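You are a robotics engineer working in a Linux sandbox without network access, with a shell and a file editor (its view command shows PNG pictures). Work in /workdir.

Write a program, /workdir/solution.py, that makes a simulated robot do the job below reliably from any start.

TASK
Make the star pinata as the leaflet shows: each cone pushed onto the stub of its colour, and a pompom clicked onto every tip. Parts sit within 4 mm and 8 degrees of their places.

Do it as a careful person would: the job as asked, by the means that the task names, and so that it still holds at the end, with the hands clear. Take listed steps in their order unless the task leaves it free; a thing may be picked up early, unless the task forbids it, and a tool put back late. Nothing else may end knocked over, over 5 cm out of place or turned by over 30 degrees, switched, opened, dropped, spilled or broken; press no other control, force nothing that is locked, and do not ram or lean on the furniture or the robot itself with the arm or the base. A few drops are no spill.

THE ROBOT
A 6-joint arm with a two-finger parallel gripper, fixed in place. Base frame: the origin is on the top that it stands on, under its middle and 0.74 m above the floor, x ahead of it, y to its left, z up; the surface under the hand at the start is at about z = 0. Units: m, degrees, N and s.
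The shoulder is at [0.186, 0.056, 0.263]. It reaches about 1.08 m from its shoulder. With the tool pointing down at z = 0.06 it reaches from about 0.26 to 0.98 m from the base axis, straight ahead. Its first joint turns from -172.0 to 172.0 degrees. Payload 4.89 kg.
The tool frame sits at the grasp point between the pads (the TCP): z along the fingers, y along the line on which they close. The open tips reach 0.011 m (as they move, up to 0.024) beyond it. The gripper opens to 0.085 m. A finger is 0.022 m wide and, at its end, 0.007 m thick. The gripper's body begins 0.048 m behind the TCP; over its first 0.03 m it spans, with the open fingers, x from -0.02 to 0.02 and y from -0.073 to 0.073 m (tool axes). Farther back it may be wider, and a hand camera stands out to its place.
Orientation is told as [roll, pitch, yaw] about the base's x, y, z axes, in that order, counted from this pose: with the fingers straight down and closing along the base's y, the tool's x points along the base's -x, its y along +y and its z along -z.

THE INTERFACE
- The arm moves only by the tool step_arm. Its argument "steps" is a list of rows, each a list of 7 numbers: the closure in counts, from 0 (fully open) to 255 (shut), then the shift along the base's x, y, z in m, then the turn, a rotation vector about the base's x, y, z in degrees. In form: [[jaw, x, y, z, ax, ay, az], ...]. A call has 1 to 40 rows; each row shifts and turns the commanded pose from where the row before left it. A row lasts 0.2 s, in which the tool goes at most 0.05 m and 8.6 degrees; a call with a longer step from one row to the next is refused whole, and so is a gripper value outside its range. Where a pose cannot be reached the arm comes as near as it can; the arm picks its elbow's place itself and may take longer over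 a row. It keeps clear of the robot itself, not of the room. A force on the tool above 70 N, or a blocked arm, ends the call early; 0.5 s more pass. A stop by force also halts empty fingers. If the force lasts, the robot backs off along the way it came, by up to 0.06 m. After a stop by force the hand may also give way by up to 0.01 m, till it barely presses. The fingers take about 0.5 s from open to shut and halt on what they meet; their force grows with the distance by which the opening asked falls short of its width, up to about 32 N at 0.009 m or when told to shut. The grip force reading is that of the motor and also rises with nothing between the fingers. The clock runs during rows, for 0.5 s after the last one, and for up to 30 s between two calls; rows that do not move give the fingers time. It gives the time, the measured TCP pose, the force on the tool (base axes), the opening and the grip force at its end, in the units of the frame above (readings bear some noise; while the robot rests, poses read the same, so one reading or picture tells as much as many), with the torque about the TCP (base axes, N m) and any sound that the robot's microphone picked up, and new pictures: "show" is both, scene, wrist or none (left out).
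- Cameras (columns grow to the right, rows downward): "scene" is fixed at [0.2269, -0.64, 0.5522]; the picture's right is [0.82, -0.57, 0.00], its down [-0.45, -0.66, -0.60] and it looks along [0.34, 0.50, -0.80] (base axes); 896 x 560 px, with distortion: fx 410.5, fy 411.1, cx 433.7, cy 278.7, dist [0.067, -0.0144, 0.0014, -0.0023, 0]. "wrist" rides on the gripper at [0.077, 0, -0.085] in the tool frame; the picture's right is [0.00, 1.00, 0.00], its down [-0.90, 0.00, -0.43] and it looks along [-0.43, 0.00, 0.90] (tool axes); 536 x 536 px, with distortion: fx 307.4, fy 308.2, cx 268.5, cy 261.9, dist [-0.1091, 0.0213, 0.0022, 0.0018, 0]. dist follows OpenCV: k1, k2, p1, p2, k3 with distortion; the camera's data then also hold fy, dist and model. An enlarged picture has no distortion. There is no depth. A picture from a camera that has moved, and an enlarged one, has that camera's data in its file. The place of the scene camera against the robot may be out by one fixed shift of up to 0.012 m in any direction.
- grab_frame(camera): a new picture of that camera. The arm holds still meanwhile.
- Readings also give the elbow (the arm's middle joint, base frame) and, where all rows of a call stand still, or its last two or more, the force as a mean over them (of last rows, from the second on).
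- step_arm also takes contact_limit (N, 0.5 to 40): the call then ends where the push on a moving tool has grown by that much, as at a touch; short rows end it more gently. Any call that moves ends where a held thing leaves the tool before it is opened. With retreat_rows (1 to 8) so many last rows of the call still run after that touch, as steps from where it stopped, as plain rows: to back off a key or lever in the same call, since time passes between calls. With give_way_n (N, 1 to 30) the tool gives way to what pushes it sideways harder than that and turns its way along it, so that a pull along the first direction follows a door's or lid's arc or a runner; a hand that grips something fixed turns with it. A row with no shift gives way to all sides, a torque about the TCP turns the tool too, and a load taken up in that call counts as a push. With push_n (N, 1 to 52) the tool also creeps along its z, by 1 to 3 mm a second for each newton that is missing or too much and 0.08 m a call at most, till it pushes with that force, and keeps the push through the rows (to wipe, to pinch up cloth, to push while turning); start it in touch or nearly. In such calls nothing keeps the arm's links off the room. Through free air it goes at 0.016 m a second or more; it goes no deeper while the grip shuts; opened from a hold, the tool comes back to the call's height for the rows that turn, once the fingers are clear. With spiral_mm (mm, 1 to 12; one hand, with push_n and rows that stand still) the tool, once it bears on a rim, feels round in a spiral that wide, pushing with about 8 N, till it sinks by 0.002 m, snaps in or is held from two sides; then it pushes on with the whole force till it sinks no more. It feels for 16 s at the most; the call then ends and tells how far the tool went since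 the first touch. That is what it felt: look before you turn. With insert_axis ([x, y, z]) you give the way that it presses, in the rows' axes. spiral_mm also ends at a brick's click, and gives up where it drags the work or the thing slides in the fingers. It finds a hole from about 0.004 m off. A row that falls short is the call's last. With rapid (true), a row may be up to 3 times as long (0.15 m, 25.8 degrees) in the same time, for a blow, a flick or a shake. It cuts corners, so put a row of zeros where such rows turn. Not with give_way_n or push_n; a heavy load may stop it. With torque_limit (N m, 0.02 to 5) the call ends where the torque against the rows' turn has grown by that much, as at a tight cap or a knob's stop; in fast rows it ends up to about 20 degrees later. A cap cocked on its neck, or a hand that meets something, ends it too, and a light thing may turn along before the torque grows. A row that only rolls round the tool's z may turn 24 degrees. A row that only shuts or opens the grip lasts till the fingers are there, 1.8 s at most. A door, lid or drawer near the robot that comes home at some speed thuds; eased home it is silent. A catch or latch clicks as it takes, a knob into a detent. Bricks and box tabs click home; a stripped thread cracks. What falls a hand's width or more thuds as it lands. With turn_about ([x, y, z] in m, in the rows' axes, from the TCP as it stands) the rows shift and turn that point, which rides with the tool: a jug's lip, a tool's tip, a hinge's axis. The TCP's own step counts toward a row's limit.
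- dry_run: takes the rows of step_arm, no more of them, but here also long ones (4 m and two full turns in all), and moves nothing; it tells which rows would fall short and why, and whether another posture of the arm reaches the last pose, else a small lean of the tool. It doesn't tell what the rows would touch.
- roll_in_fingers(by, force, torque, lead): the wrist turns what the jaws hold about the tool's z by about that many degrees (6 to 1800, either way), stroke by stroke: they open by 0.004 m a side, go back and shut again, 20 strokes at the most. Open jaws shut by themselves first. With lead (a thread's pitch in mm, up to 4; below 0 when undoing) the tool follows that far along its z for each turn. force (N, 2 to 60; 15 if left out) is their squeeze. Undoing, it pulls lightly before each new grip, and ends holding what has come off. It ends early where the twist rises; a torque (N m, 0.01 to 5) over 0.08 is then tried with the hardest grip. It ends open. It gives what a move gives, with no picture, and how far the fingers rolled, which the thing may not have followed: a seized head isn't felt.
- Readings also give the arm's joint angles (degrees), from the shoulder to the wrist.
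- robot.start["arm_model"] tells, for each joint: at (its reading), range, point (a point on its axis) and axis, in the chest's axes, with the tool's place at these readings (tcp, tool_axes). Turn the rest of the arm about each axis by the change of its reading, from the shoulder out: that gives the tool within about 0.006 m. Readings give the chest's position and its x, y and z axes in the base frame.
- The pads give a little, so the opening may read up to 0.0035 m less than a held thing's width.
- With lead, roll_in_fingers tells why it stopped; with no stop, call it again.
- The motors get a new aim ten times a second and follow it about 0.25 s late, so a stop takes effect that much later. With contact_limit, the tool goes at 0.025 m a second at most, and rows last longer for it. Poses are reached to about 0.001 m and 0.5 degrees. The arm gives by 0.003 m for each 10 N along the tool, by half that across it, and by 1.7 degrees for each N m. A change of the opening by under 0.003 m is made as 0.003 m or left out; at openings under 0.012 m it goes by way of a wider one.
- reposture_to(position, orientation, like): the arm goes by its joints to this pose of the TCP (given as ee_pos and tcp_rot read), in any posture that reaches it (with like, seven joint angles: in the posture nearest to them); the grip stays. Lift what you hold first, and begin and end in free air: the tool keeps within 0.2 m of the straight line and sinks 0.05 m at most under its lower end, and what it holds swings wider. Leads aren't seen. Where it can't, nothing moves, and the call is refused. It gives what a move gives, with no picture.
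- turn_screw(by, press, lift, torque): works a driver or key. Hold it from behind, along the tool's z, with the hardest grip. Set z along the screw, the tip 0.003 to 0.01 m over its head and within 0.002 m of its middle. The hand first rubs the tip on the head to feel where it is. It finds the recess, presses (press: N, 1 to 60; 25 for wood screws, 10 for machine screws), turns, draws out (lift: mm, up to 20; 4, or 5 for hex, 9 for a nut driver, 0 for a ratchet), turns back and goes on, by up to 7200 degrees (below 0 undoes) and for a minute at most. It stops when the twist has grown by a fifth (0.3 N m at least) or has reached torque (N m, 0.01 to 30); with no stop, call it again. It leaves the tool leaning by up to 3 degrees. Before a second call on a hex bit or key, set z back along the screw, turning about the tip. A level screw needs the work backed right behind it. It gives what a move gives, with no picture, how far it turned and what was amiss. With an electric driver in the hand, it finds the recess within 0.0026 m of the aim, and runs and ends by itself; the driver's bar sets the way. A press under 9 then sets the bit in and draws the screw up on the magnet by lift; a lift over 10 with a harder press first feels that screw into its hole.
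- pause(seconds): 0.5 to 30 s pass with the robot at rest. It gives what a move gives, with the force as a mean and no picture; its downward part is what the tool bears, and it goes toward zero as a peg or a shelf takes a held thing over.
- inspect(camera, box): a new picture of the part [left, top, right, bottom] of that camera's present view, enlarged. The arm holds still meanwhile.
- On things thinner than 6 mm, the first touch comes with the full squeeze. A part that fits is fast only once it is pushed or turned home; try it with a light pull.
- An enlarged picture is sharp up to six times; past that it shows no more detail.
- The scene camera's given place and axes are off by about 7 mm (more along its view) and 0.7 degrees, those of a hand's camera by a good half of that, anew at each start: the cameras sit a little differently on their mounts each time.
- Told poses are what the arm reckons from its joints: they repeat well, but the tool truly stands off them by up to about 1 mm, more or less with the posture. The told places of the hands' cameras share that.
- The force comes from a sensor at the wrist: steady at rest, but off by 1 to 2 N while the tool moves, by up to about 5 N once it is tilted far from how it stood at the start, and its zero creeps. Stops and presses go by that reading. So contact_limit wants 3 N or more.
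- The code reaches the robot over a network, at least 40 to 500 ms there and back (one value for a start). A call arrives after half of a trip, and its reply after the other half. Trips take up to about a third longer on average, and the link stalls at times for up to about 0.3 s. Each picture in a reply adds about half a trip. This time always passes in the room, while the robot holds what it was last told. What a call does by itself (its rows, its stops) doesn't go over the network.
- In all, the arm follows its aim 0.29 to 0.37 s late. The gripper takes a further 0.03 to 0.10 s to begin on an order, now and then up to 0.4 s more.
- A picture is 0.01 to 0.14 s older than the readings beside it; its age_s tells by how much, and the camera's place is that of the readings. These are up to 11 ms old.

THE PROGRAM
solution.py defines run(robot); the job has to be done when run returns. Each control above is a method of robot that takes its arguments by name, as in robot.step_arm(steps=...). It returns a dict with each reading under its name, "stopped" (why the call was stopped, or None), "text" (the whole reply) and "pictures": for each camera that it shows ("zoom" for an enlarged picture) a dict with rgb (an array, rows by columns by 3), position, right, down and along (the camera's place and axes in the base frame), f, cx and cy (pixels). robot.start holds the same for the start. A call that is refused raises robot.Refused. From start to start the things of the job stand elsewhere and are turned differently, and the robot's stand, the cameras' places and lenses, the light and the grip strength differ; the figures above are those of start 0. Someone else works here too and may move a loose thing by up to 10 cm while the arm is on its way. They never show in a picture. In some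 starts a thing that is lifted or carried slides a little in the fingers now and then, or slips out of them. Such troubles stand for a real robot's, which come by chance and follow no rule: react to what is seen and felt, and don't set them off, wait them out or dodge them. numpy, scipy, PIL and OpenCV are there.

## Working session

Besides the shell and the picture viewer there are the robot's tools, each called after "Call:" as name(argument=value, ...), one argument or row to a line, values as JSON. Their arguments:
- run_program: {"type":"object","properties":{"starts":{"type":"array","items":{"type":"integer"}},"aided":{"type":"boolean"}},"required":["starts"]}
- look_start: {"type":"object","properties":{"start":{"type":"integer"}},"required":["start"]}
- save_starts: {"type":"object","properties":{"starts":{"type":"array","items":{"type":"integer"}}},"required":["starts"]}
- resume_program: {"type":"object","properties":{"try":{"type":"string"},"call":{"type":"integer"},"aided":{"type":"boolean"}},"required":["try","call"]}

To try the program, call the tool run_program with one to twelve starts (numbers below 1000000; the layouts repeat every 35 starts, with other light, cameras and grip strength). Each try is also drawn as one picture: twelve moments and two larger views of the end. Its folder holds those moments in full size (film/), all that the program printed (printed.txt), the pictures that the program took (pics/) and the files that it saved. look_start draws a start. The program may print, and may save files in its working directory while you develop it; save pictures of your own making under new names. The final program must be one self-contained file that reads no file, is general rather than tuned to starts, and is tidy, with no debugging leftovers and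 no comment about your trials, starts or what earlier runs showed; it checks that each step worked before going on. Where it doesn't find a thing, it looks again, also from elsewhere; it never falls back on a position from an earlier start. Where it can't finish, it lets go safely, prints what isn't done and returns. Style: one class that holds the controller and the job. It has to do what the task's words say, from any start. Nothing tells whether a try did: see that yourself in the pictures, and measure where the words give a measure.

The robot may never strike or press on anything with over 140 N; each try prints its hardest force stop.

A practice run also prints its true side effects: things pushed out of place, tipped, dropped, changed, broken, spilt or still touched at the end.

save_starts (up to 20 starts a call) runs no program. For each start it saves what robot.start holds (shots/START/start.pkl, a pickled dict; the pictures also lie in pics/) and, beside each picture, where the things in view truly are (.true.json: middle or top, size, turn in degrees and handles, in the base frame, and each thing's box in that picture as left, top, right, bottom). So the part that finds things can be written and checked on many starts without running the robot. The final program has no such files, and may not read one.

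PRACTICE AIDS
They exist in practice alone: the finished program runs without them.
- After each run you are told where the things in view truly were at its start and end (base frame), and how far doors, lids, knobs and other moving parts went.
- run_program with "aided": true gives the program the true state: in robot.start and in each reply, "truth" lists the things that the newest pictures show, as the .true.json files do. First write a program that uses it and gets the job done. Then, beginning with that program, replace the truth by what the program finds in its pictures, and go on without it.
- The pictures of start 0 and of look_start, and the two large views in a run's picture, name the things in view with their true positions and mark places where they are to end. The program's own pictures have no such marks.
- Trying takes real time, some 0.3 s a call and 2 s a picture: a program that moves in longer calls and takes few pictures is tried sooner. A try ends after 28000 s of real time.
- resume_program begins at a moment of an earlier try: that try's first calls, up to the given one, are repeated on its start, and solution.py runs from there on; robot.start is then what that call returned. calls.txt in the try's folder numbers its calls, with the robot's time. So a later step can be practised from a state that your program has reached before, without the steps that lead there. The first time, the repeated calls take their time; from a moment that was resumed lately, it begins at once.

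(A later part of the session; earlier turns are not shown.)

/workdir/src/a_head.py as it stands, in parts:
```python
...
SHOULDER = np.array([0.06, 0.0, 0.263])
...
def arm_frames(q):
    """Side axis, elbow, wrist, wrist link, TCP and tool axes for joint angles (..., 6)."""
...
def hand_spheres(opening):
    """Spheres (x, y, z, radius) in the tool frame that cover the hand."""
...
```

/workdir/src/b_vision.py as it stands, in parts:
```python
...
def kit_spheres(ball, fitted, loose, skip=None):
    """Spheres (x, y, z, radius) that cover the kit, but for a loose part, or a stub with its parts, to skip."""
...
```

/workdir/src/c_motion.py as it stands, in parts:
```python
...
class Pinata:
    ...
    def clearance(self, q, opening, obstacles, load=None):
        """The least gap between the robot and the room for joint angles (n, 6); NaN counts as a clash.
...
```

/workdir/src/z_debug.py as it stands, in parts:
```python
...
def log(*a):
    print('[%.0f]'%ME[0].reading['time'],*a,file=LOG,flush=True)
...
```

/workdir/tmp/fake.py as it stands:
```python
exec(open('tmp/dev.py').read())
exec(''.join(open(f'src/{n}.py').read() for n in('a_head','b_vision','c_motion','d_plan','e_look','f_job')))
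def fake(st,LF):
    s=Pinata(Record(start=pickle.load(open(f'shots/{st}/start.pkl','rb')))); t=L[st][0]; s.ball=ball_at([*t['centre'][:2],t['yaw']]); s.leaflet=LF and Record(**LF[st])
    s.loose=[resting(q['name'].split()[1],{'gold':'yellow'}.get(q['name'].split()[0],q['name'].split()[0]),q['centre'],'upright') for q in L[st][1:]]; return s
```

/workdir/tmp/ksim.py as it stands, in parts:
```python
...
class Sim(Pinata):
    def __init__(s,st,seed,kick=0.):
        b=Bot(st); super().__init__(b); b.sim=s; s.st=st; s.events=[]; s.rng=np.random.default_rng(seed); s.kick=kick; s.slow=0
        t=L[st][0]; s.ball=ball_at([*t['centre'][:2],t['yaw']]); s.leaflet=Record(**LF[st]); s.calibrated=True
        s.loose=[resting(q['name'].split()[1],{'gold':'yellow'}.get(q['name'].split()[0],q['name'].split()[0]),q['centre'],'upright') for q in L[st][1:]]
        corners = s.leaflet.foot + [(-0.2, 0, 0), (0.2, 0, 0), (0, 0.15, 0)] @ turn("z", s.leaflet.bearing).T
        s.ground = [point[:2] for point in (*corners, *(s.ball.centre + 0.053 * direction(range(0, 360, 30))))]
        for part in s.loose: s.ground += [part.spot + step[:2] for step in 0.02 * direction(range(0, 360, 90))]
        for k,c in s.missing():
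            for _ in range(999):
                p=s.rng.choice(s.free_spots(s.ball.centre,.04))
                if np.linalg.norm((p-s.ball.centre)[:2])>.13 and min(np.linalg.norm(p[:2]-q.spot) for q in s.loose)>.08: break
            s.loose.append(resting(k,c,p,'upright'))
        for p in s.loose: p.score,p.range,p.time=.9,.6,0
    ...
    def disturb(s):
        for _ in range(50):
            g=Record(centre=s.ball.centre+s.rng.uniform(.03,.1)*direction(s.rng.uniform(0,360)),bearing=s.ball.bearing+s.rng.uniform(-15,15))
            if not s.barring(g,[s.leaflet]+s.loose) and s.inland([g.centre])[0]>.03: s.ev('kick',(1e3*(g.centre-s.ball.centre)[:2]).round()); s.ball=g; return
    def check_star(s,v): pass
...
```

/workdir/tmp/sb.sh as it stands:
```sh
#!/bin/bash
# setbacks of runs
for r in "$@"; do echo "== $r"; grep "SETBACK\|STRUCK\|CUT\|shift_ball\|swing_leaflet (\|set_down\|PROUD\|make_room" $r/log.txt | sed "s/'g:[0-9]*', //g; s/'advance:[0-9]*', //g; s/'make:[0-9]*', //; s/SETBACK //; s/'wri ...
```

Call:
run_program(
  starts=[28,25,10,7],
  aided=true,
)

```text
start 28: the program ran to its end; ended at 1757 s after 1007 calls; force stops 0; side effects: none; picture: runs/031_start28/film.png
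truly, at the start (base frame, m): pinata ball middle [0.566, -0.288, 0.092], turned 36.0 degrees; red cone middle [0.694, -0.531, 0.05], turned -107.0 degrees; yellow cone middle [0.253, -0.547, 0.05], turned 76.0 degrees; blue cone middle [0.876, -0.314, 0.05], turned -111.0 degrees; orange cone middle [0.21, -0.32, 0.05], turned -106.0 degrees; green cone middle [0.761, -0.213, 0.05], turned 64.0 degrees; purple cone middle [0.161, -0.471, 0.05], turned -92.0 degrees; pink cone middle [0.721, -0.413, 0.05], turned -169.0 degrees; gold rosette middle [0.36, -0.282, 0.005], turned -103.0 degrees; white pompom middle [0.409, -0.424, 0.013], turned 113.0 degrees; white pompom middle [0.278, -0.341, 0.013], turned -144.0 degrees; white pompom middle [0.567, -0.542, 0.013], turned 108.0 degrees; white pompom middle [0.521, -0.515, 0.013], turned -74.0 degrees; white pompom middle [0.834, -0.497, 0.013], turned 74.0 degrees; white pompom middle [1.022, -0.371, 0.013], turned -111.0 degrees; white pompom middle [0.887, -0.252, 0.013], turned 49.0 degrees
truly, at the end (base frame, m): pinata ball middle [0.563, -0.307, 0.092], turned 55.0 degrees; red cone middle [0.622, -0.22, 0.117], turned -43.0 degrees; yellow cone middle [0.517, -0.212, 0.117], turned 21.0 degrees; blue cone middle [0.458, -0.298, 0.117], turned -3.0 degrees; orange cone middle [0.502, -0.393, 0.117], turned 82.0 degrees; green cone middle [0.607, -0.402, 0.117], turned 137.0 degrees; purple cone middle [0.668, -0.317, 0.117], turned -106.0 degrees; pink cone middle [0.562, -0.307, 0.213], turned -170.0 degrees; gold rosette middle [0.562, -0.307, 0.159], turned -83.0 degrees; white pompom middle [0.629, -0.449, 0.123], turned 25.0 degrees; white pompom middle [0.472, -0.435, 0.124], turned -36.0 degrees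; white pompom middle [0.651, -0.178, 0.125], turned 146.0 degrees; white pompom middle [0.719, -0.322, 0.123], turned -95.0 degrees; white pompom middle [0.562, -0.307, 0.264], turned 73.0 degrees; white pompom middle [0.406, -0.293, 0.123], turned 72.0 degrees; white pompom middle [0.495, -0.166, 0.124], turned 34.0 degrees
fitted 15 clicked 7 setbacks 1 pics 174 cpu 70

start 25: the program ran to its end; ended at 1899 s after 1048 calls; force stops 0; side effects: none; picture: runs/031_start25/film.png
truly, at the start (base frame, m): pinata ball middle [0.557, -0.142, 0.092], turned -55.0 degrees; red cone middle [0.276, -0.063, 0.05], turned 112.0 degrees; yellow cone middle [0.767, -0.262, 0.05], turned 71.0 degrees; blue cone middle [0.393, -0.015, 0.05], turned -35.0 degrees; orange cone middle [1.036, -0.431, 0.05], turned -124.0 degrees; green cone middle [0.305, 0.198, 0.05], turned 179.0 degrees; purple cone middle [0.692, -0.354, 0.05], turned 52.0 degrees; pink cone middle [0.341, -0.19, 0.05], turned -162.0 degrees; gold rosette middle [0.963, -0.239, 0.005], turned -168.0 degrees; white pompom middle [0.837, -0.517, 0.013], turned 141.0 degrees; white pompom middle [0.878, -0.281, 0.013], turned 61.0 degrees; white pompom middle [0.887, -0.366, 0.013], turned 65.0 degrees; white pompom middle [0.475, 0.076, 0.013], turned -46.0 degrees; white pompom middle [0.429, -0.085, 0.013], turned -114.0 degrees; white pompom middle [0.641, -0.038, 0.013], turned 94.0 degrees; white pompom middle [0.42, 0.173, 0.013], turned -59.0 degrees
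truly, at the end (base frame, m): pinata ball middle [0.572, -0.11, 0.092], turned -35.0 degrees; red cone middle [0.659, -0.169, 0.117], turned 51.0 degrees; yellow cone middle [0.667, -0.065, 0.117], turned -98.0 degrees; blue cone middle [0.582, -0.005, 0.117], turned 171.0 degrees; orange cone middle [0.486, -0.05, 0.117], turned 51.0 degrees; green cone middle [0.476, -0.155, 0.117], turned -76.0 degrees; purple cone middle [0.565, -0.216, 0.117], turned 176.0 degrees; pink cone middle [0.572, -0.11, 0.213], turned -129.0 degrees; gold rosette middle [0.571, -0.11, 0.159], turned -176.0 degrees; white pompom middle [0.587, 0.046, 0.123], turned -12.0 degrees; white pompom middle [0.702, -0.198, 0.124], turned 24.0 degrees; white pompom middle [0.713, -0.043, 0.125], turned 146.0 degrees; white pompom middle [0.562, -0.267, 0.124], turned -27.0 degrees; white pompom middle [0.429, -0.175, 0.124], turned 98.0 degrees; white pompom middle [0.444, -0.02, 0.123], turned -125.0 degrees; white pompom middle [0.572, -0.11, 0.264], turned -56.0 degrees
fitted 15 clicked 7 setbacks 1 pics 172 cpu 67

start 10: the program ran to its end; ended at 1569 s after 1113 calls; force stops 0; side effects: none; picture: runs/031_start10/film.png
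truly, at the start (base frame, m): pinata ball middle [0.767, -0.249, 0.092], turned -164.0 degrees; red cone middle [1.055, -0.17, 0.05], turned 78.0 degrees; yellow cone middle [0.477, -0.183, 0.05], turned 144.0 degrees; blue cone middle [0.585, -0.262, 0.05], turned 4.0 degrees; orange cone middle [0.284, -0.493, 0.05], turned -40.0 degrees; green cone middle [0.604, -0.176, 0.05], turned -143.0 degrees; purple cone middle [0.257, -0.228, 0.05], turned 73.0 degrees; pink cone middle [1.053, -0.318, 0.05], turned -34.0 degrees; gold rosette middle [0.309, -0.396, 0.005], turned -51.0 degrees; white pompom middle [0.566, -0.413, 0.013], turned 55.0 degrees; white pompom middle [0.093, -0.428, 0.013], turned -176.0 degrees; white pompom middle [0.509, -0.448, 0.013], turned 49.0 degrees; white pompom middle [0.669, -0.403, 0.013], turned 139.0 degrees; white pompom middle [0.629, -0.512, 0.013], turned -28.0 degrees; white pompom middle [0.958, -0.375, 0.013], turned 137.0 degrees; white pompom middle [0.75, -0.371, 0.013], turned -21.0 degrees
truly, at the end (base frame, m): pinata ball middle [0.608, -0.314, 0.092], turned -122.0 degrees; red cone middle [0.552, -0.403, 0.117], turned -36.0 degrees; yellow cone middle [0.658, -0.406, 0.117], turned 32.0 degrees; blue cone middle [0.714, -0.318, 0.117], turned -87.0 degrees; orange cone middle [0.663, -0.224, 0.117], turned 159.0 degrees; green cone middle [0.558, -0.221, 0.117], turned -171.0 degrees; purple cone middle [0.503, -0.309, 0.117], turned 104.0 degrees; pink cone middle [0.609, -0.314, 0.213], turned -12.0 degrees; gold rosette middle [0.609, -0.314, 0.159], turned -18.0 degrees; white pompom middle [0.765, -0.321, 0.124], turned 82.0 degrees; white pompom middle [0.524, -0.446, 0.124], turned -51.0 degrees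; white pompom middle [0.683, -0.451, 0.124], turned 3.0 degrees; white pompom middle [0.452, -0.306, 0.124], turned -101.0 degrees; white pompom middle [0.689, -0.18, 0.124], turned -24.0 degrees; white pompom middle [0.609, -0.314, 0.264], turned 140.0 degrees; white pompom middle [0.534, -0.176, 0.124], turned 26.0 degrees
fitted 15 clicked 7 setbacks 0 pics 186 cpu 97

start 7: the program ran to its end; ended at 2135 s after 1405 calls; force stops 0; side effects: none; picture: runs/031_start7/film.png
truly, at the start (base frame, m): pinata ball middle [0.644, -0.414, 0.092], turned -173.0 degrees; red cone middle [0.874, -0.407, 0.05], turned 58.0 degrees; yellow cone middle [0.5, -0.3, 0.05], turned -96.0 degrees; blue cone middle [1.011, -0.299, 0.05], turned 137.0 degrees; orange cone middle [0.444, -0.386, 0.05], turned 40.0 degrees; green cone middle [0.971, -0.383, 0.05], turned 23.0 degrees; purple cone middle [0.362, -0.261, 0.05], turned -22.0 degrees; pink cone middle [0.792, -0.392, 0.05], turned 78.0 degrees; gold rosette middle [0.254, -0.525, 0.005], turned -141.0 degrees; white pompom middle [0.264, -0.254, 0.013], turned -126.0 degrees; white pompom middle [0.335, -0.454, 0.013], turned 105.0 degrees; white pompom middle [0.107, -0.308, 0.013], turned 2.0 degrees; white pompom middle [0.761, -0.286, 0.013], turned -64.0 degrees; white pompom middle [0.808, -0.494, 0.013], turned 60.0 degrees; white pompom middle [0.99, -0.479, 0.013], turned -31.0 degrees; white pompom middle [0.839, -0.223, 0.013], turned 51.0 degrees
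truly, at the end (base frame, m): pinata ball middle [0.568, -0.4, 0.092], turned -146.0 degrees; red cone middle [0.481, -0.458, 0.117], turned -85.0 degrees; yellow cone middle [0.575, -0.504, 0.117], turned -178.0 degrees; blue cone middle [0.662, -0.447, 0.117], turned 52.0 degrees; orange cone middle [0.655, -0.34, 0.117], turned -46.0 degrees; green cone middle [0.56, -0.294, 0.117], turned 58.0 degrees; purple cone middle [0.474, -0.353, 0.117], turned 66.0 degrees; pink cone middle [0.569, -0.399, 0.213], turned 102.0 degrees; gold rosette middle [0.569, -0.399, 0.159], turned -85.0 degrees; white pompom middle [0.515, -0.316, 0.012], turned -89.0 degrees; white pompom middle [0.428, -0.33, 0.125], turned -154.0 degrees; white pompom middle [0.579, -0.555, 0.125], turned -171.0 degrees; white pompom middle [0.569, -0.399, 0.264], turned -174.0 degrees; white pompom middle [0.439, -0.487, 0.125], turned -146.0 degrees; white pompom middle [0.556, -0.243, 0.124], turned -176.0 degrees; white pompom middle [0.698, -0.311, 0.124], turned -74.0 degrees
Not finished, as no pompom can be reached. Not done: pompom on blue
fitted 14 clicked 6 setbacks 18 pics 265 cpu 167
```

```bash
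cd /workdir; tmp/sb.sh runs/031_* | uniq | cut -c1-170; cut -c1-420 tmp/k1.txt | grep -v "\] [0-2]$"
```

```text
== runs/031_start10
[98] shift_ball (True, [767.3, -249.8], 196, 'to', [727.3, -189.8], 206, 17.8)
[152] set_down -> [1025.0, -280.5]
[192] set_down -> [518.4, -329.6]
[192]   make_room cpu 9
[199] shift_ball (True, [727.2, -189.2], 206, 'to', [607.2, -309.2], 236, 17.8)
[238]   make_room cpu 15
[277] set_down -> [999.7, -275.5]
[318] set_down -> [850.6, -375.7]
[350] set_down -> [747.0, -404.0]
== runs/031_start25
[47] CUT [-87.6  -9.1  61.3  52.1  70.6 112.3] None ["out of reach, approached as far as the arm can: row 15 (row 15: the arm would meet the robot's b
[47] the arm was stopped on its way ['survey:1383', 'go_and_look:1319', 'travel:1063']
[133] shift_ball (True, [556.3, -141.7], 305, 'to', [576.3, -141.7], 305, 17.8)
[165] shift_ball (True, [576.6, -142.5], 305, 'to', [576.6, -122.5], 325, 17.8)
[191]   make_room cpu 4
[1244] STRUCK OFF {('pompom', 'red')}
== runs/031_start28
[46] CUT [-107.2  -23.1   68.1   56.1   70.3  102.8] None ["out of reach, approached as far as the arm can: row 26 (row 26: the arm would meet the rob
[46] the arm was stopped on its way ['survey:1383', 'go_and_look:1319', 'travel:1063']
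[134] swing_leaflet ([520.5, -100.4], np.float64(3.0), 0.0, np.float64(7.0))
[242] set_down -> [951.5, -396.1]
[250] shift_ball (True, [564.3, -287.9], 36, 'to', [564.3, -307.9], 56, 17.8)
== runs/031_start7
[151] set_down -> [904.5, -318.5]
[186] set_down -> [861.6, -311.1]
[236] set_down -> [666.7, -218.5]
[244] shift_ball (True, [645.0, -415.1], 187, 'to', [625.0, -335.1], 187, 17.8)
[290] there is no spot to set the pompom down ['free:1783', 'relocate:1771', 'set_down:1582']
[312] set_down -> [442.4, -175.3]
[354] CUT [-58.5  58.9  63.4  79.   82.2   8.5] stopped in row 16: the force on the tool changed by as much as was asked; the commanded pose now lies 
[357] set_down -> [515.0, -420.5]
[396] set_down -> [440.2, -488.7]
[396]   make_room cpu 9
[402] shift_ball (True, [624.6, -334.4], 187, 'to', [564.6, -374.4], 177, 17.8)
[428]   make_room cpu 3
[615] set_down -> [788.4, -401.0]
[654] set_down -> [785.9, -408.7]
[693] set_down -> [782.5, -416.1]
[724] set_down -> [780.4, -422.6]
[758] set_down -> [778.6, -429.3]
[784] the cone does not lie in the fingers as it should ['fetch:1829', 'pick:1538', 'measure_held:1561']
[789] CUT [-44.4  72.2  43.6 126.4  57.3 109. ] stopped in row 12: the force on the tool changed by as much as was asked; the commanded pose now lies 
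[792] set_down -> [889.0, -431.0]
[1343] the pompom has slipped from the fingers ['travel:1062', 'send:1922', 'send:921', 'note:914']
[1353] shift_ball (False, [563.9, -374.4], 177, 'to', [563.9, -374.4], 227, 43.1)
[1516] the pompom lies otherwise than it seemed to ['free:1783', 'relocate:1769', 'pick:1517']
[1607] the pompom has not clicked ['click:1720']
[1898] the pompom is not where it was ['fetch:1829', 'pick:1513']
[1993] no pompom can be reached ['fetch:1827', 'choose:1268']
[2001] no pompom can be reached ['fetch:1827', 'choose:1268']
[2009] no pompom can be reached ['fetch:1827', 'choose:1268']
[2021] no pompom can be reached ['fetch:1827', 'choose:1268']
[2036] no pompom can be reached ['fetch:1827', 'choose:1268']
[2051] no pompom can be reached ['fetch:1827', 'choose:1268']
[2064] no pompom can be reached ['fetch:1827', 'choose:1268']
[2078] no pompom can be reached ['fetch:1827', 'choose:1268']
[2092] no pompom can be reached ['fetch:1827', 'choose:1268']
[2106] no pompom can be reached ['fetch:1827', 'choose:1268']
[2120] no pompom can be reached ['fetch:1827', 'choose:1268']
[2134] no pompom can be reached ['fetch:1827', 'choose:1268']
4 1 OK  cpu 64 slow 48 t 610 [(0, 'DOWN', 'pompom', None), (0, 'SHIFT', 57, 10), (7, 'kick', array([-28.,  80.])), (12, 'DOWN', 'pompom', None), (13, 'TURN', 0, 20), (14, 'TURN', 0, -40)] 6
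5 1 OK  cpu 20 slow 0 t 574 [(0, 'DOWN', 'pompom', None), (8, 'kick', array([-80., -20.])), (11, 'DOWN', 'pompom', None)] 3
6 1 OK  cpu 116 slow 49 t 641 [(0, 'DOWN', 'pompom', None), (0, 'SHIFT', 63, -20), (2, 'kick', array([-28.,  80.])), (2, 'DOWN', 'cone', None), (2, 'SHIFT', 100, 10)] 5
7 1 OK  cpu 48 slow 8 t 794 [(0, 'SHIFT', 122, 0), (0, 'DOWN', 'cone', None), (0, 'DOWN', 'pompom', None), (0, 'SHIFT', 144, -20), (2, 'kick', array([  0., -48.])), (2, 'SHIFT', 40, 0), (5, 'SB', 'there is no free way for the arm', ['fit', 'measure_seat', 'travel']), (10, 'kick', array([-65.,  17.]))] 11
9 1 OK  cpu 13 slow 0 t 540 [(9, 'kick', array([-28.,  80.])), (10, 'TURN', 0, -20), (11, 'TURN', 0, -50)] 3
10 1 OK  cpu 45 slow 12 t 723 [(0, 'SHIFT', 72, 0), (0, 'DOWN', 'cone', None), (0, 'SHIFT', 156, -20), (0, 'DOWN', 'pompom', None), (2, 'kick', array([-28.,  80.])), (2, 'SHIFT', 82, 0)] 9
11 1 OK  cpu 34 slow 12 t 616 [(0, 'DOWN', 'pompom', None), (0, 'SHIFT', 72, 10), (1, 'kick', array([-80., -20.])), (1, 'SHIFT', 80, 10)] 5
13 1 OK  cpu 16 slow 3 t 606 [(0, 'SWING', np.float64(3.5)), (0, 'DOWN', 'pompom', None), (0, 'SHIFT', 20, 20), (6, 'kick', array([-80., -20.]))] 4
14 1 OK  cpu 21 slow 1 t 671 [(0, 'SHIFT', 0, -10), (0, 'DOWN', 'cone', None), (7, 'kick', array([-80., -20.])), (7, 'TURN', 0, -20), (12, 'DOWN', 'pompom', 'blue'), (13, 'TURN', 0, 20), (13, 'TURN', 0, 40), (14, 'DOWN', 'pompom', 'yellow')] 8
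15 1 OK  cpu 33 slow 20 t 551 [(0, 'SHIFT', 60, 0), (8, 'kick', array([-80., -20.])), (14, 'TURN', 0, 40)] 3
16 1 OK  cpu 16 slow 1 t 570 [(0, 'SHIFT', 0, 20), (8, 'kick', array([-80., -20.])), (8, 'DOWN', 'pompom', None)] 3
17 1 OK  cpu 120 slow 105 t 696 [(0, 'DOWN', 'pompom', None), (0, 'SHIFT', 117, -10), (7, 'kick', array([-80., -20.])), (12, 'DOWN', 'pompom', None), (13, 'kick', array([-65.,  17.])), (13, 'TURN', 0, 20), (13, 'TURN', 0, -30), (14, 'TURN', 0, -50)] 8
19 1 OK  cpu 14 slow 1 t 566 [(0, 'DOWN', 'cone', None), (0, 'SHIFT', 0, -10), (7, 'kick', array([-80., -20.]))] 3
20 1 OK  cpu 30 slow 8 t 608 [(0, 'SHIFT', 63, -10), (8, 'kick', array([-80., -20.])), (8, 'DOWN', 'pompom', None)] 3
22 1 OK  cpu 14 slow 1 t 559 [(0, 'SHIFT', 0, 30), (0, 'DOWN', 'pompom', None), (7, 'kick', array([-80., -20.]))] 3
23 1 OK  cpu 16 slow 2 t 628 [(0, 'SHIFT', 85, -20), (0, 'DOWN', 'rosette', None), (7, 'kick', array([-80., -20.])), (7, 'DOWN', 'pompom', None)] 4
24 1 OK  cpu 19 slow 1 t 637 [(0, 'SHIFT', 28, -20), (1, 'DOWN', 'cone', 'purple'), (2, 'DOWN', 'cone', None), (6, 'kick', array([-80., -20.])), (14, 'DOWN', 'pompom', 'blue')] 5
25 1 OK  cpu 57 slow 39 t 637 [(0, 'SHIFT', 20, 0), (0, 'SHIFT', 0, 20), (7, 'kick', array([-80., -20.])), (7, 'DOWN', 'cone', None), (11, 'TURN', 0, 20), (14, 'TURN', 0, -20)] 6
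28 1 OK  cpu 18 slow 3 t 628 [(0, 'SWING', np.float64(7.0)), (0, 'DOWN', 'pompom', None), (0, 'SHIFT', 20, 20), (6, 'kick', array([-80., -20.])), (6, 'SHIFT', 20, 10), (14, 'DOWN', 'pompom', 'yellow')] 6
Not finished, as it took too many tries. Not done: rosette on pink, cone on pink, pompom on pink, pompom on green, pompom on purple, pompom on red, pompom on yellow, pompom on blue, pompom on orange
Traceback (most recent call last):
  File "/workdir/tmp/ksim.py", line 89, in <module>
    for st in map(int,sys.argv[3:]): one(st,seed,kick)
                                     ~~~^^^^^^^^^^^^^^
  File "/workdir/tmp/ksim.py", line 86, in one
    print(st,seed,'OK ' if not s.steps_left() else 'FAIL','cpu %.0f slow %.0f t %.0f'%(time.process_time()-t,s.slow,s.robot.t),[e for i,e in enumerate(ev) if e not in ev[:i]][:9],len(ev),flush=True); return s
                                                                                                                                                              ^^^^^^^^^^^^^^^
ValueError: The truth value of an array with more than one element is ambiguous. Use a.any() or a.all()
```

```bash
cd /workdir && awk '{t=substr($1,2)+0} (t>=590&&t<=800)' runs/031_start7/log.txt | grep -v "fit_piece\|rings\|slide" | cut -c1-170 | head -40; echo ....; awk '{t=substr($1,2)+0} (t>=1315&&t<=2010)' runs/031_start7/log.txt | grep -v "fit_piece\|slide\|---- call\|look_at_ball" | cut -c1-170
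```

```text
[591]   refit 79 [-0.5, -0.5] share 0.97 upright 0
[606] pick -> (0.0393, 6.5)
[615] set_down -> [788.4, -401.0]
[615] ---- call 391 fitted 2 clicked 0
[622] look_at_ball -> (82, [563.2, -373.6], 176.3, 13)
[627] pick ('cone', 'pink', 'upright', [789.0, -399.4], 52, ())
[630]   refit 84 [0.0, -0.6] share 0.95 upright 0
[645] pick -> (0.0393, 6.3)
[654] set_down -> [785.9, -408.7]
[654] ---- call 420 fitted 2 clicked 0
[661] look_at_ball -> (87, [563.1, -373.7], 176.3, 13)
[666] pick ('cone', 'pink', 'upright', [786.9, -407.4], 52, ())
[670]   refit 89 [-0.2, -0.5] share 0.96 upright 0
[685] pick -> (0.0387, 6.9)
[693] set_down -> [782.5, -416.1]
[693] ---- call 449 fitted 2 clicked 0
[700] look_at_ball -> (92, [563.2, -373.7], 176.3, 13)
[705] pick ('cone', 'pink', 'upright', [783.2, -414.8], 43, ())
[709]   refit 94 [0.0, -0.5] share 0.95 upright 0
[715] pick -> (0.0404, 5.4)
[724] set_down -> [780.4, -422.6]
[724] ---- call 470 fitted 2 clicked 0
[731] look_at_ball -> (97, [563.2, -373.7], 176.3, 13)
[736] pick ('cone', 'pink', 'upright', [781.2, -421.7], 43, ())
[740]   refit 99 [-0.1, -0.3] share 0.93 upright 0
[750] pick -> (0.0404, 4.9)
[758] set_down -> [778.6, -429.3]
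[758] ---- call 495 fitted 2 clicked 0
[765] look_at_ball -> (102, [563.4, -373.7], 176.3, 13)
[770] pick ('cone', 'red', 'upright', [875.4, -406.3], 34, ('red',))
[774]   refit 104 [-0.7, -0.8] share 0.95 upright 0
[784] SETBACK the cone does not lie in the fingers as it should ['fetch:1829', 'g:1954', 'pick:1538', 'measure_held:1561']
[784] ---- call 514 fitted 2 clicked 0
[789] CUT [-44.4  72.2  43.6 126.4  57.3 109. ] stopped in row 12: the force on the tool changed by as much as was asked; the commanded pose now lies on the row's line, a
[792] set_down -> [889.0, -431.0]
[799] look_at_ball -> (107, [563.8, -374.0], 176.3, 13)
....
[1324] pick ('pompom', 'white', 'upright', [264.4, -256.4], 42, ('pink',))
[1332]   refit 157 [0.3, 1.6] share 0.80 upright 0
[1340]   rings 158 [0.6, -0.4] 0.24
[1340] pick -> (0.0237, 17.9)
[1340] fit ('pompom', 'pink')
[1343] SETBACK the pompom has slipped from the fingers ['travel:1062', 'send:1922', 'send:921', 'note:914']
[1349] survey ([('pompom', 'white')], (0.42, array([ 0.4289, -0.322 ,  0.2151])))
[1353] survey -> (1, [])
[1353] shift_ball (False, [563.9, -374.4], 177, 'to', [563.9, -374.4], 227, 43.1)
[1387] pick ('pompom', 'white', 'upright', [762.6, -287.1], 42, ('pink',))
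[1392]   refit 166 [-0.7, 0.8] share 0.80 upright 0
[1404]   rings 167 [-0.3, -0.5] 0.23
[1404] pick -> (0.0237, 18.3)
[1404] fit ('pompom', 'pink')
[1415]   rings 170 [1.2, 0.2] 0.23
[1452] click ('pink', 0.006)
[1452] press ('pink', 46.0)
[1494] heard snap
[1497] press -> snap
[1507] pick ('pompom', 'white', 'upright', [515.4, -316.0], 42, ())
[1516]   refit 176 [-3.8, -0.1] share 0.85 lying -1
[1516] SETBACK the pompom lies otherwise than it seemed to ['free:1783', 'relocate:1769', 'g:1954', 'pick:1517']
[1533] pick ('pompom', 'white', 'upright', [337.1, -455.6], 42, ('purple',))
[1540]   refit 180 [-1.3, 1.0] share 0.96 upright 0
[1547]   rings 181 [0.8, -0.3] 0.22
[1547] pick -> (0.0241, 18.6)
[1547] fit ('pompom', 'purple')
[1558]   rings 184 [-1.1, -0.1] 0.23
[1597] click ('purple', 0.006)
[1607] SETBACK the pompom has not clicked ['advance:1947', 'advance:1858', 'g:1954', 'click:1720']
[1614] click ('purple', 0.009000000000000001)
[1620] heard snap
[1633] pick ('pompom', 'white', 'upright', [808.1, -495.6], 42, ('red',))
[1642]   refit 192 [0.5, 0.5] share 0.87 upright 0
[1650]   rings 193 [0.6, -0.1] 0.23
[1650] pick -> (0.0237, 18.2)
[1650] fit ('pompom', 'red')
[1663]   rings 196 [-1.0, -0.4] 0.20
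[1700] click ('red', 0.009000000000000001)
[1709] heard snap
[1722] pick ('pompom', 'white', 'upright', [442.9, -176.7], 60, ('green',))
[1730]   refit 202 [-0.4, 0.8] share 0.95 upright 0
[1739]   rings 203 [0.8, -0.1] 0.30
[1739] pick -> (0.0241, 19.4)
[1739] fit ('pompom', 'green')
[1750]   rings 206 [-0.2, 0.2] 0.26
[1785] click ('green', 0.009000000000000001)
[1792] heard snap
[1807] pick ('pompom', 'white', 'upright', [107.4, -309.0], 42, ('yellow',))
[1819]   refit 212 [-0.2, 0.3] share 0.98 upright 0
[1826]   rings 213 [0.5, -0.6] 0.22
[1826] pick -> (0.0237, 18.7)
[1826] fit ('pompom', 'yellow')
[1838]   rings 216 [-0.8, 1.2] 0.20
[1874] click ('yellow', 0.009000000000000001)
[1880] heard snap
[1893] pick ('pompom', 'white', 'upright', [839.1, -223.7], 31, ('orange',))
[1898]   refit 222 [0.0, 0.0] share 0.00 lying 270
[1898] SETBACK the pompom is not where it was ['advance:1862', 'fetch:1829', 'g:1954', 'pick:1513']
[1912] pick ('pompom', 'white', 'upright', [761.0, -232.4], 42, ('orange',))
[1918]   refit 226 [0.8, 0.2] share 0.85 upright 0
[1927]   rings 227 [-0.7, -0.5] 0.24
[1927] pick -> (0.0237, 17.7)
[1927] fit ('pompom', 'orange')
[1940]   rings 230 [0.8, 0.8] 0.18
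[1975] click ('orange', 0.009000000000000001)
[1986] heard snap
[1993] SETBACK no pompom can be reached ['advance:1947', 'advance:1862', 'fetch:1827', 'choose:1268']
[2001] SETBACK no pompom can be reached ['advance:1947', 'advance:1862', 'fetch:1827', 'choose:1268']
[2009] SETBACK no pompom can be reached ['advance:1947', 'advance:1862', 'fetch:1827', 'choose:1268']
```

```bash
cd /workdir && awk '{t=substr($1,2)+0} (t>=1170&&t<=1330)' runs/031_start25/log.txt | grep -v "\-\-\-\- call" | cut -c1-400; sed -i 's/\[e for i,e in enumerate(ev) if e not in ev\[:i\]\]\[:9\]/list(dict.fromkeys(map(str,ev)))[:11]/; s/(1e3\*(g.centre-s.ball.centre)\[:2\]).round()/*(1e3*(g.centre-s.ball.centre)[:2]).astype(int).tolist()/; s/np.random.default_rng(seed)/np.random.default_rng(100*seed+st)/' tmp/ksim.py
```

```text
[1178]   rings 106 [-0.4, -0.4] 0.26
[1178] pick -> (0.024, 17.7)
[1178] fit ('pompom', 'red')
[1191]   fit_piece red [107, 108] shift [-2.3, 1.6, -3.3] tilt 0.1 share 0.61
[1193]   rings 109 [0.0, -0.1] 0.25
[1232]   slide 12.9/11.0 True end(h,v) [0.9, 0.8] 1(-0.2,0.5):1.3(0.7,-0.5) 1(0.4,0.7):2.0(0.1,-0.2) 2(0.5,-0.4):1.2(-0.1,-0.2) 4(0.4,-0.8):1.6(-0.0,-0.2) 6(-0.3,-0.2):1.4(0.1,-0.7) 7(0.7,-0.7):1.6(0.2,-0.4) 8(0.4,0.3):1.2(0.5,0.0) 9(0.5,0.4):1.5(0.3,0.3) 10(0.5,-0.5):1.8(0.4,1.3) 11(-0.1,-0.9):2.2(0.5,1.0) 12(0.1,0.0):0.6(0.1,0.8) 14(0.8,0.6):2.1(-0.3,-0.2) 14(0.3,0.2):2.0(-0.1,-0.6) 16(0.2,0.0):
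[1234] heard thud
[1244] look_at_ball -> (111, [564.6, -111.8], 324.1, 5)
[1244] STRUCK OFF {('pompom', 'red')}
[1244] survey ([('pompom', 'white')], (0.42, None))
[1250] survey -> (1, [])
[1254] pick ('pompom', 'white', 'upright', [878.1, -280.0], 42, ('red',))
[1266]   refit 114 [0.6, -0.8] share 0.91 upright 0
[1275]   rings 115 [0.6, -0.1] 0.28
[1275] pick -> (0.0235, 18.2)
[1275] fit ('pompom', 'red')
[1287]   fit_piece red [116, 117] shift [-0.5, -0.3, 6.1] tilt 3.6 share 0.78
[1289]   rings 118 [-0.8, 0.2] 0.21
[1323]   slide 10.3/11.0 True end(h,v) [-0.3, 0.4] 13(0.1,0.9):2.0(0.7,-0.6) 13(-0.3,0.4):3.5(1.1,-0.4)grep: warning: stray \ before -
grep: warning: stray \ before -
grep: warning: stray \ before -
```

```bash
cd /workdir && cat > tmp/t_pomslides.py <<'E'
import re,glob,sys
for f in sorted(sum((glob.glob(f'runs/{r}_*/log.txt') for r in sys.argv[1:]),[])):
    L=open(f).read().split('\n')
    for i,l in enumerate(L):
        m=re.search(r'slide (\S+)/11.0',l)
        if m:
            tr=[(float(a),float(b)) for a,b in re.findall(r'(-?\d+)\(\S+?\):(-?[\d.]+)\(',l)]
            early=[(a,b) for a,b in tr if a<11]
            nxt=' '.join(L[i+1:i+5])
            if early or 'thud' in nxt: print(f[5:-8],l[:l.index('end')].strip(),'THUD' if 'thud' in nxt else '','STRUCK' if 'STRUCK' in nxt else '',' '.join('%d:%.1f'%e for e in tr))
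E
python tmp/t_pomslides.py 024 026 031; grep -c "slide .*/11.0" runs/0{24,26,31}_*/log.txt | tr '\n' ' '
```

```text
024_start0 [1147]   slide 8.5/11.0   8:1.6 8:4.2 8:4.2
024_start0 [1227]   slide 9.9/11.0   10:1.0 10:2.4
024_start0 [1298]   slide 9.9/11.0   10:3.4
024_start0 [1577]   slide 10.0/11.0   10:3.7
024_start1 [1002]   slide 11.5/11.0   7:0.7 12:2.7
024_start1 [1086]   slide 11.1/11.0   0:-0.3 1:0.2 11:3.1
024_start1 [1341]   slide 11.7/11.0   1:0.4 4:-0.8 11:1.1 12:3.4
024_start1 [1418]   slide 5.2/11.0 THUD  -1:-0.1 0:-0.3 1:-0.4 2:-0.3 3:-0.9 3:2.1 4:2.0 5:4.7 5:4.2
024_start1 [1439]   slide 6.1/11.0 THUD  -1:-0.6 0:-0.5 5:2.5 6:3.6
024_start1 [1462]   slide 6.8/11.0 THUD  0:0.1 1:0.5 3:0.7 4:0.4 7:4.5 7:3.6
024_start1 [1489]   slide 8.7/11.0 THUD STRUCK 7:1.5 8:4.2 8:0.5 9:4.9
024_start2 [850]   slide 12.5/11.0   -1:-0.9 2:-0.8 10:-0.8 13:5.6
024_start2 [962]   slide 11.1/11.0   -2:-1.0 0:-1.1 1:-1.5 2:-1.5 3:-1.4 8:-0.3 11:2.0 11:4.3
024_start2 [1221]   slide 11.8/11.0   0:0.7 1:1.1 3:0.9 10:0.5 12:3.2
024_start2 [1307]   slide 12.0/11.0   1:0.3 3:0.3 10:1.0 12:1.6 12:3.8
024_start2 [1587]   slide 10.5/11.0   4:0.9 10:0.7 11:2.9
024_start3 [746]   slide 10.5/11.0   3:-1.0 10:2.5 11:4.9
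024_start3 [834]   slide 10.5/11.0   10:3.3
024_start3 [908]   slide 10.1/11.0   8:-0.3 10:3.0
024_start3 [1064]   slide 11.4/11.0   10:0.6 11:4.1
024_start4 [886]   slide 10.9/11.0   -1:-1.2 1:-1.0 2:-0.9 9:-1.2 11:1.9 11:4.8
024_start4 [977]   slide 12.3/11.0   -1:-0.9 0:-0.8 1:-0.7 2:-0.7 2:-0.6 4:-1.2 5:-0.4 7:-0.9 8:-0.6 10:-1.2 11:1.3 12:1.7 12:2.7
024_start4 [1052]   slide 9.9/11.0   -2:-0.9 -1:-1.2 0:-1.5 1:-1.2 2:-0.5 3:-1.2 4:-1.4 6:-1.2 7:-1.1 9:-0.6 10:2.9
024_start4 [1129]   slide 10.4/11.0   2:-0.7 3:-1.1 4:-0.6 8:-0.3 9:-0.1 10:3.1
024_start4 [1210]   slide 10.5/11.0   -1:0.8 0:0.5 1:0.6 2:0.7 3:0.7 4:1.4 5:0.5 7:0.8 9:0.9 10:1.7 11:2.4
024_start4 [1300]   slide 11.6/11.0   0:1.3 1:1.3 2:1.1 4:0.9 9:0.9 11:1.9 12:4.0
024_start4 [1436]   slide 12.1/11.0   -1:-0.8 12:2.2 12:3.2
024_start6 [895]   slide 9.8/11.0   0:1.3 1:1.3 6:1.1 7:0.6 10:3.2 10:5.5
024_start6 [984]   slide 12.8/11.0   1:-0.9 4:-1.1 11:-1.4 12:0.7 13:3.8
024_start6 [1058]   slide 10.4/11.0   2:0.4 6:0.4 10:4.2
024_start6 [1141]   slide 8.7/11.0   9:2.5 9:2.5
024_start6 [1219]   slide 11.7/11.0   1:0.7 11:2.0 12:3.2
024_start6 [1424]   slide 12.6/11.0   2:-0.4 10:0.2 13:5.0
026_start40 [816]   slide 11.1/11.0   2:-0.1 7:-0.6 11:2.6 11:6.6
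026_start40 [910]   slide 10.3/11.0   10:3.9
026_start40 [994]   slide 13.0/11.0   -2:-0.1 10:-0.3 13:3.7
026_start40 [1089]   slide 11.9/11.0   -1:-0.9 9:-0.6 11:-0.6 12:2.0 12:3.8
026_start40 [1164]   slide 9.9/11.0   10:1.6 10:4.6
026_start40 [1248]   slide 11.7/11.0   0:-0.8 12:3.3
026_start40 [1325]   slide 9.8/11.0   -2:0.3 -1:0.8 1:0.6 4:0.5 10:4.1
026_start42 [861]   slide 10.7/11.0   2:0.4 5:-0.7 7:-0.7 8:-0.3 10:-0.9 11:2.6 11:4.3
026_start42 [968]   slide 11.6/11.0   10:0.7 12:3.7
026_start42 [1046]   slide 10.1/11.0   3:0.2 10:5.0
026_start42 [1126]   slide 9.7/11.0   9:1.0 10:3.3
026_start42 [1209]   slide 12.7/11.0   1:-0.7 4:0.2 5:-0.2 12:1.0 13:3.6
026_start43 [835]   slide 10.8/11.0   2:-0.7 6:0.1 8:-0.2 10:0.2 11:3.1 11:5.7
026_start43 [1027]   slide 11.2/11.0   2:0.6 2:0.5 4:0.8 6:0.6 8:0.5 11:2.3
026_start43 [1118]   slide 11.0/11.0   1:0.9 8:1.0 9:1.0 11:3.6
026_start43 [1204]   slide 11.7/11.0   -1:-1.2 12:2.0 12:3.5
026_start43 [1295]   slide 11.8/11.0   -2:0.8 1:0.4 4:0.5 4:0.5 9:0.6 11:0.7 12:3.8
026_start43 [1392]   slide 11.4/11.0   1:-0.1 2:0.0 3:-0.5 11:2.2 11:3.3
026_start44 [769]   slide 10.8/11.0   -2:0.9 8:0.9 10:0.7 11:4.0 11:5.6
026_start44 [859]   slide 10.4/11.0   3:0.9 3:0.7 7:1.0 9:0.3 10:3.2
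026_start44 [946]   slide 10.5/11.0   2:1.1 11:3.1
026_start44 [1026]   slide 10.5/11.0   2:0.8 8:0.7 10:3.5
026_start44 [1106]   slide 11.0/11.0   4:-1.0 11:2.4
026_start44 [1189]   slide 12.4/11.0   0:0.0 0:-0.1 2:-0.1 7:0.6 10:0.3 12:0.9 12:3.9
031_start10 [1025]   slide 10.0/11.0 True   10:0.9 14:4.9
031_start10 [1133]   slide 11.3/11.0 True   6:0.6 13:0.5 14:4.3
031_start10 [1298]   slide 10.3/11.0 True   7:-1.1 10:-0.8 13:1.1 13:3.5
031_start10 [1380]   slide 10.2/11.0 True   6:0.9 7:1.0 8:1.0 8:0.7 11:1.0 13:1.9 13:3.0
031_start25 [1079]   slide 10.4/11.0 True   2:1.0 13:4.7
031_start25 [1232]   slide 12.9/11.0 True THUD STRUCK 1:1.3 1:2.0 2:1.2 4:1.6 6:1.4 7:1.6 8:1.2 9:1.5 10:1.8 11:2.2 12:0.6 14:2.1 14:2.0 16:1.6 16:2.4
031_start25 [1425]   slide 10.4/11.0 True   8:-0.6 13:1.1 13:2.9
031_start25 [1533]   slide 13.7/11.0 True   8:2.2 16:2.0 16:1.7 17:4.8
031_start25 [1642]   slide 11.9/11.0 True   5:2.7 10:-1.0 15:3.1
031_start25 [1864]   slide 10.0/11.0 True   2:0.5 3:0.3 5:-0.4 6:0.2 7:0.3 8:0.6 10:1.2 13:1.4 13:4.3
031_start28 [1092]   slide 10.8/11.0 True   5:1.0 13:2.7 14:5.5
031_start28 [1521]   slide 9.9/11.0 True   6:0.7 13:1.5 13:3.8
031_start7 [1444]   slide 10.9/11.0 True   4:-0.3 14:2.2 14:3.4 14:6.0
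031_start7 [1586]   slide 10.3/11.0 True   2:0.3 3:0.3 4:0.1 5:0.1 6:-0.0 12:0.2 13:1.4 13:3.0
031_start7 [1863]   slide 10.4/11.0 True   3:0.9 4:0.5 9:1.2 10:0.9 11:1.4 13:1.1 13:2.5
031_start7 [1966]   slide 12.1/11.0 True   6:-1.0 12:-0.6 13:-0.3 15:1.7 15:3.8
runs/024_start0/log.txt:7 runs/024_start1/log.txt:10 runs/024_start2/log.txt:7 runs/024_start3/log.txt:7 runs/024_start4/log.txt:7 runs/024_start6/log.txt:7 runs/026_start40/log.txt:7 runs/026_start42/log.txt:5 runs/026_start43/log.txt:7 runs/026_start44/log.txt:7 runs/026_start45/log.txt:0 runs/026_start46/log.txt:0 runs/031_start10/log.txt:7 runs/031_start25/log.txt:8 runs/031_start28/log.txt:7 runs/031_start7/log.txt:6 
```

```bash
cd /workdir && grep -h CUT runs/031_start2[58]/log.txt | cut -c1-330; export OMP_NUM_THREADS=1; python - <<'E'
__name__='x'; exec(open('/workdir/tmp/ksim.py').read())
s=Sim(25,0)
for q in ([-87.6,-9.1,61.3,52.1,70.6,112.3],[-107.2,-23.1,68.1,56.1,70.3,102.8]):
    side,el,wr,link,tcp,ax=arm_frames(q); H=hand_spheres(.085); P=tcp+H[:,:3]@ax.T
    F=np.linspace(el,wr,50)+.007*side; d=np.linalg.norm(P[:,None]-F,axis=-1).min(1)-H[:,3]; k=d.argmin()
    U=np.linspace(SHOULDER,el,50)+.138*side; du=np.linalg.norm(P[:,None]-U,axis=-1).min(1)-H[:,3]
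    print(s.clearance(np.array(q),.085,kit_spheres(None,set(),[])),tcp,el,wr,'fore',d[k],H[k],'upper',du.min(),H[du.argmin()])
E
grep -B1 -A1 "step_arm" runs/031_start25/calls.txt | sed -n 20,34p | cut -c1-200
```

```text
[47] CUT [-87.6  -9.1  61.3  52.1  70.6 112.3] None ['wrist_force: [0.3, 0.8, 0.1]', 'gripper_width: 0.0853', 'grip_force: 0.0', "out of reach, approached as far as the arm can: row 15 (row 15: the arm would meet the robot's body; short by 0.021 m and 3.0 degrees)"]
[46] CUT [-107.2  -23.1   68.1   56.1   70.3  102.8] None ['wrist_force: [-0.1, 0.6, 0.5]', 'gripper_width: 0.0853', 'grip_force: 0.0', "out of reach, approached as far as the arm can: row 26 (row 26: the arm would meet the robot's body; short by 0.022 m and 2.0 degrees)"]
[0.0708] [ 0.2885 -0.3328  0.6945] [0.0572 0.0672 0.6827] [ 0.0702 -0.2423  0.9229] fore 0.16845853855480358 [ 0.     0.    -0.14   0.044] upper 0.348821312494659 [ 0.     -0.0665 -0.0332  0.014 ]
[0.0331] [ 0.1913 -0.3049  0.7268] [0.1093 0.1593 0.6539] [ 0.0273 -0.1055  0.9311] fore 0.16875916890988557 [ 0.     0.    -0.14   0.044] upper 0.3531563655487823 [ 0.     -0.0665 -0.0332  0.014 ]
20 40.2 s step_arm
21 41.7 s pause
22 42.1 s grab_frame
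23 47.4 s step_arm
24 51.4 s step_arm
25 52.9 s pause
26 53.3 s grab_frame
27 58.0 s step_arm
28 59.5 s pause
29 60.0 s grab_frame
30 63.5 s step_arm
31 64.9 s pause
32 65.4 s grab_frame
33 68.6 s step_arm
34 70.0 s pause
```

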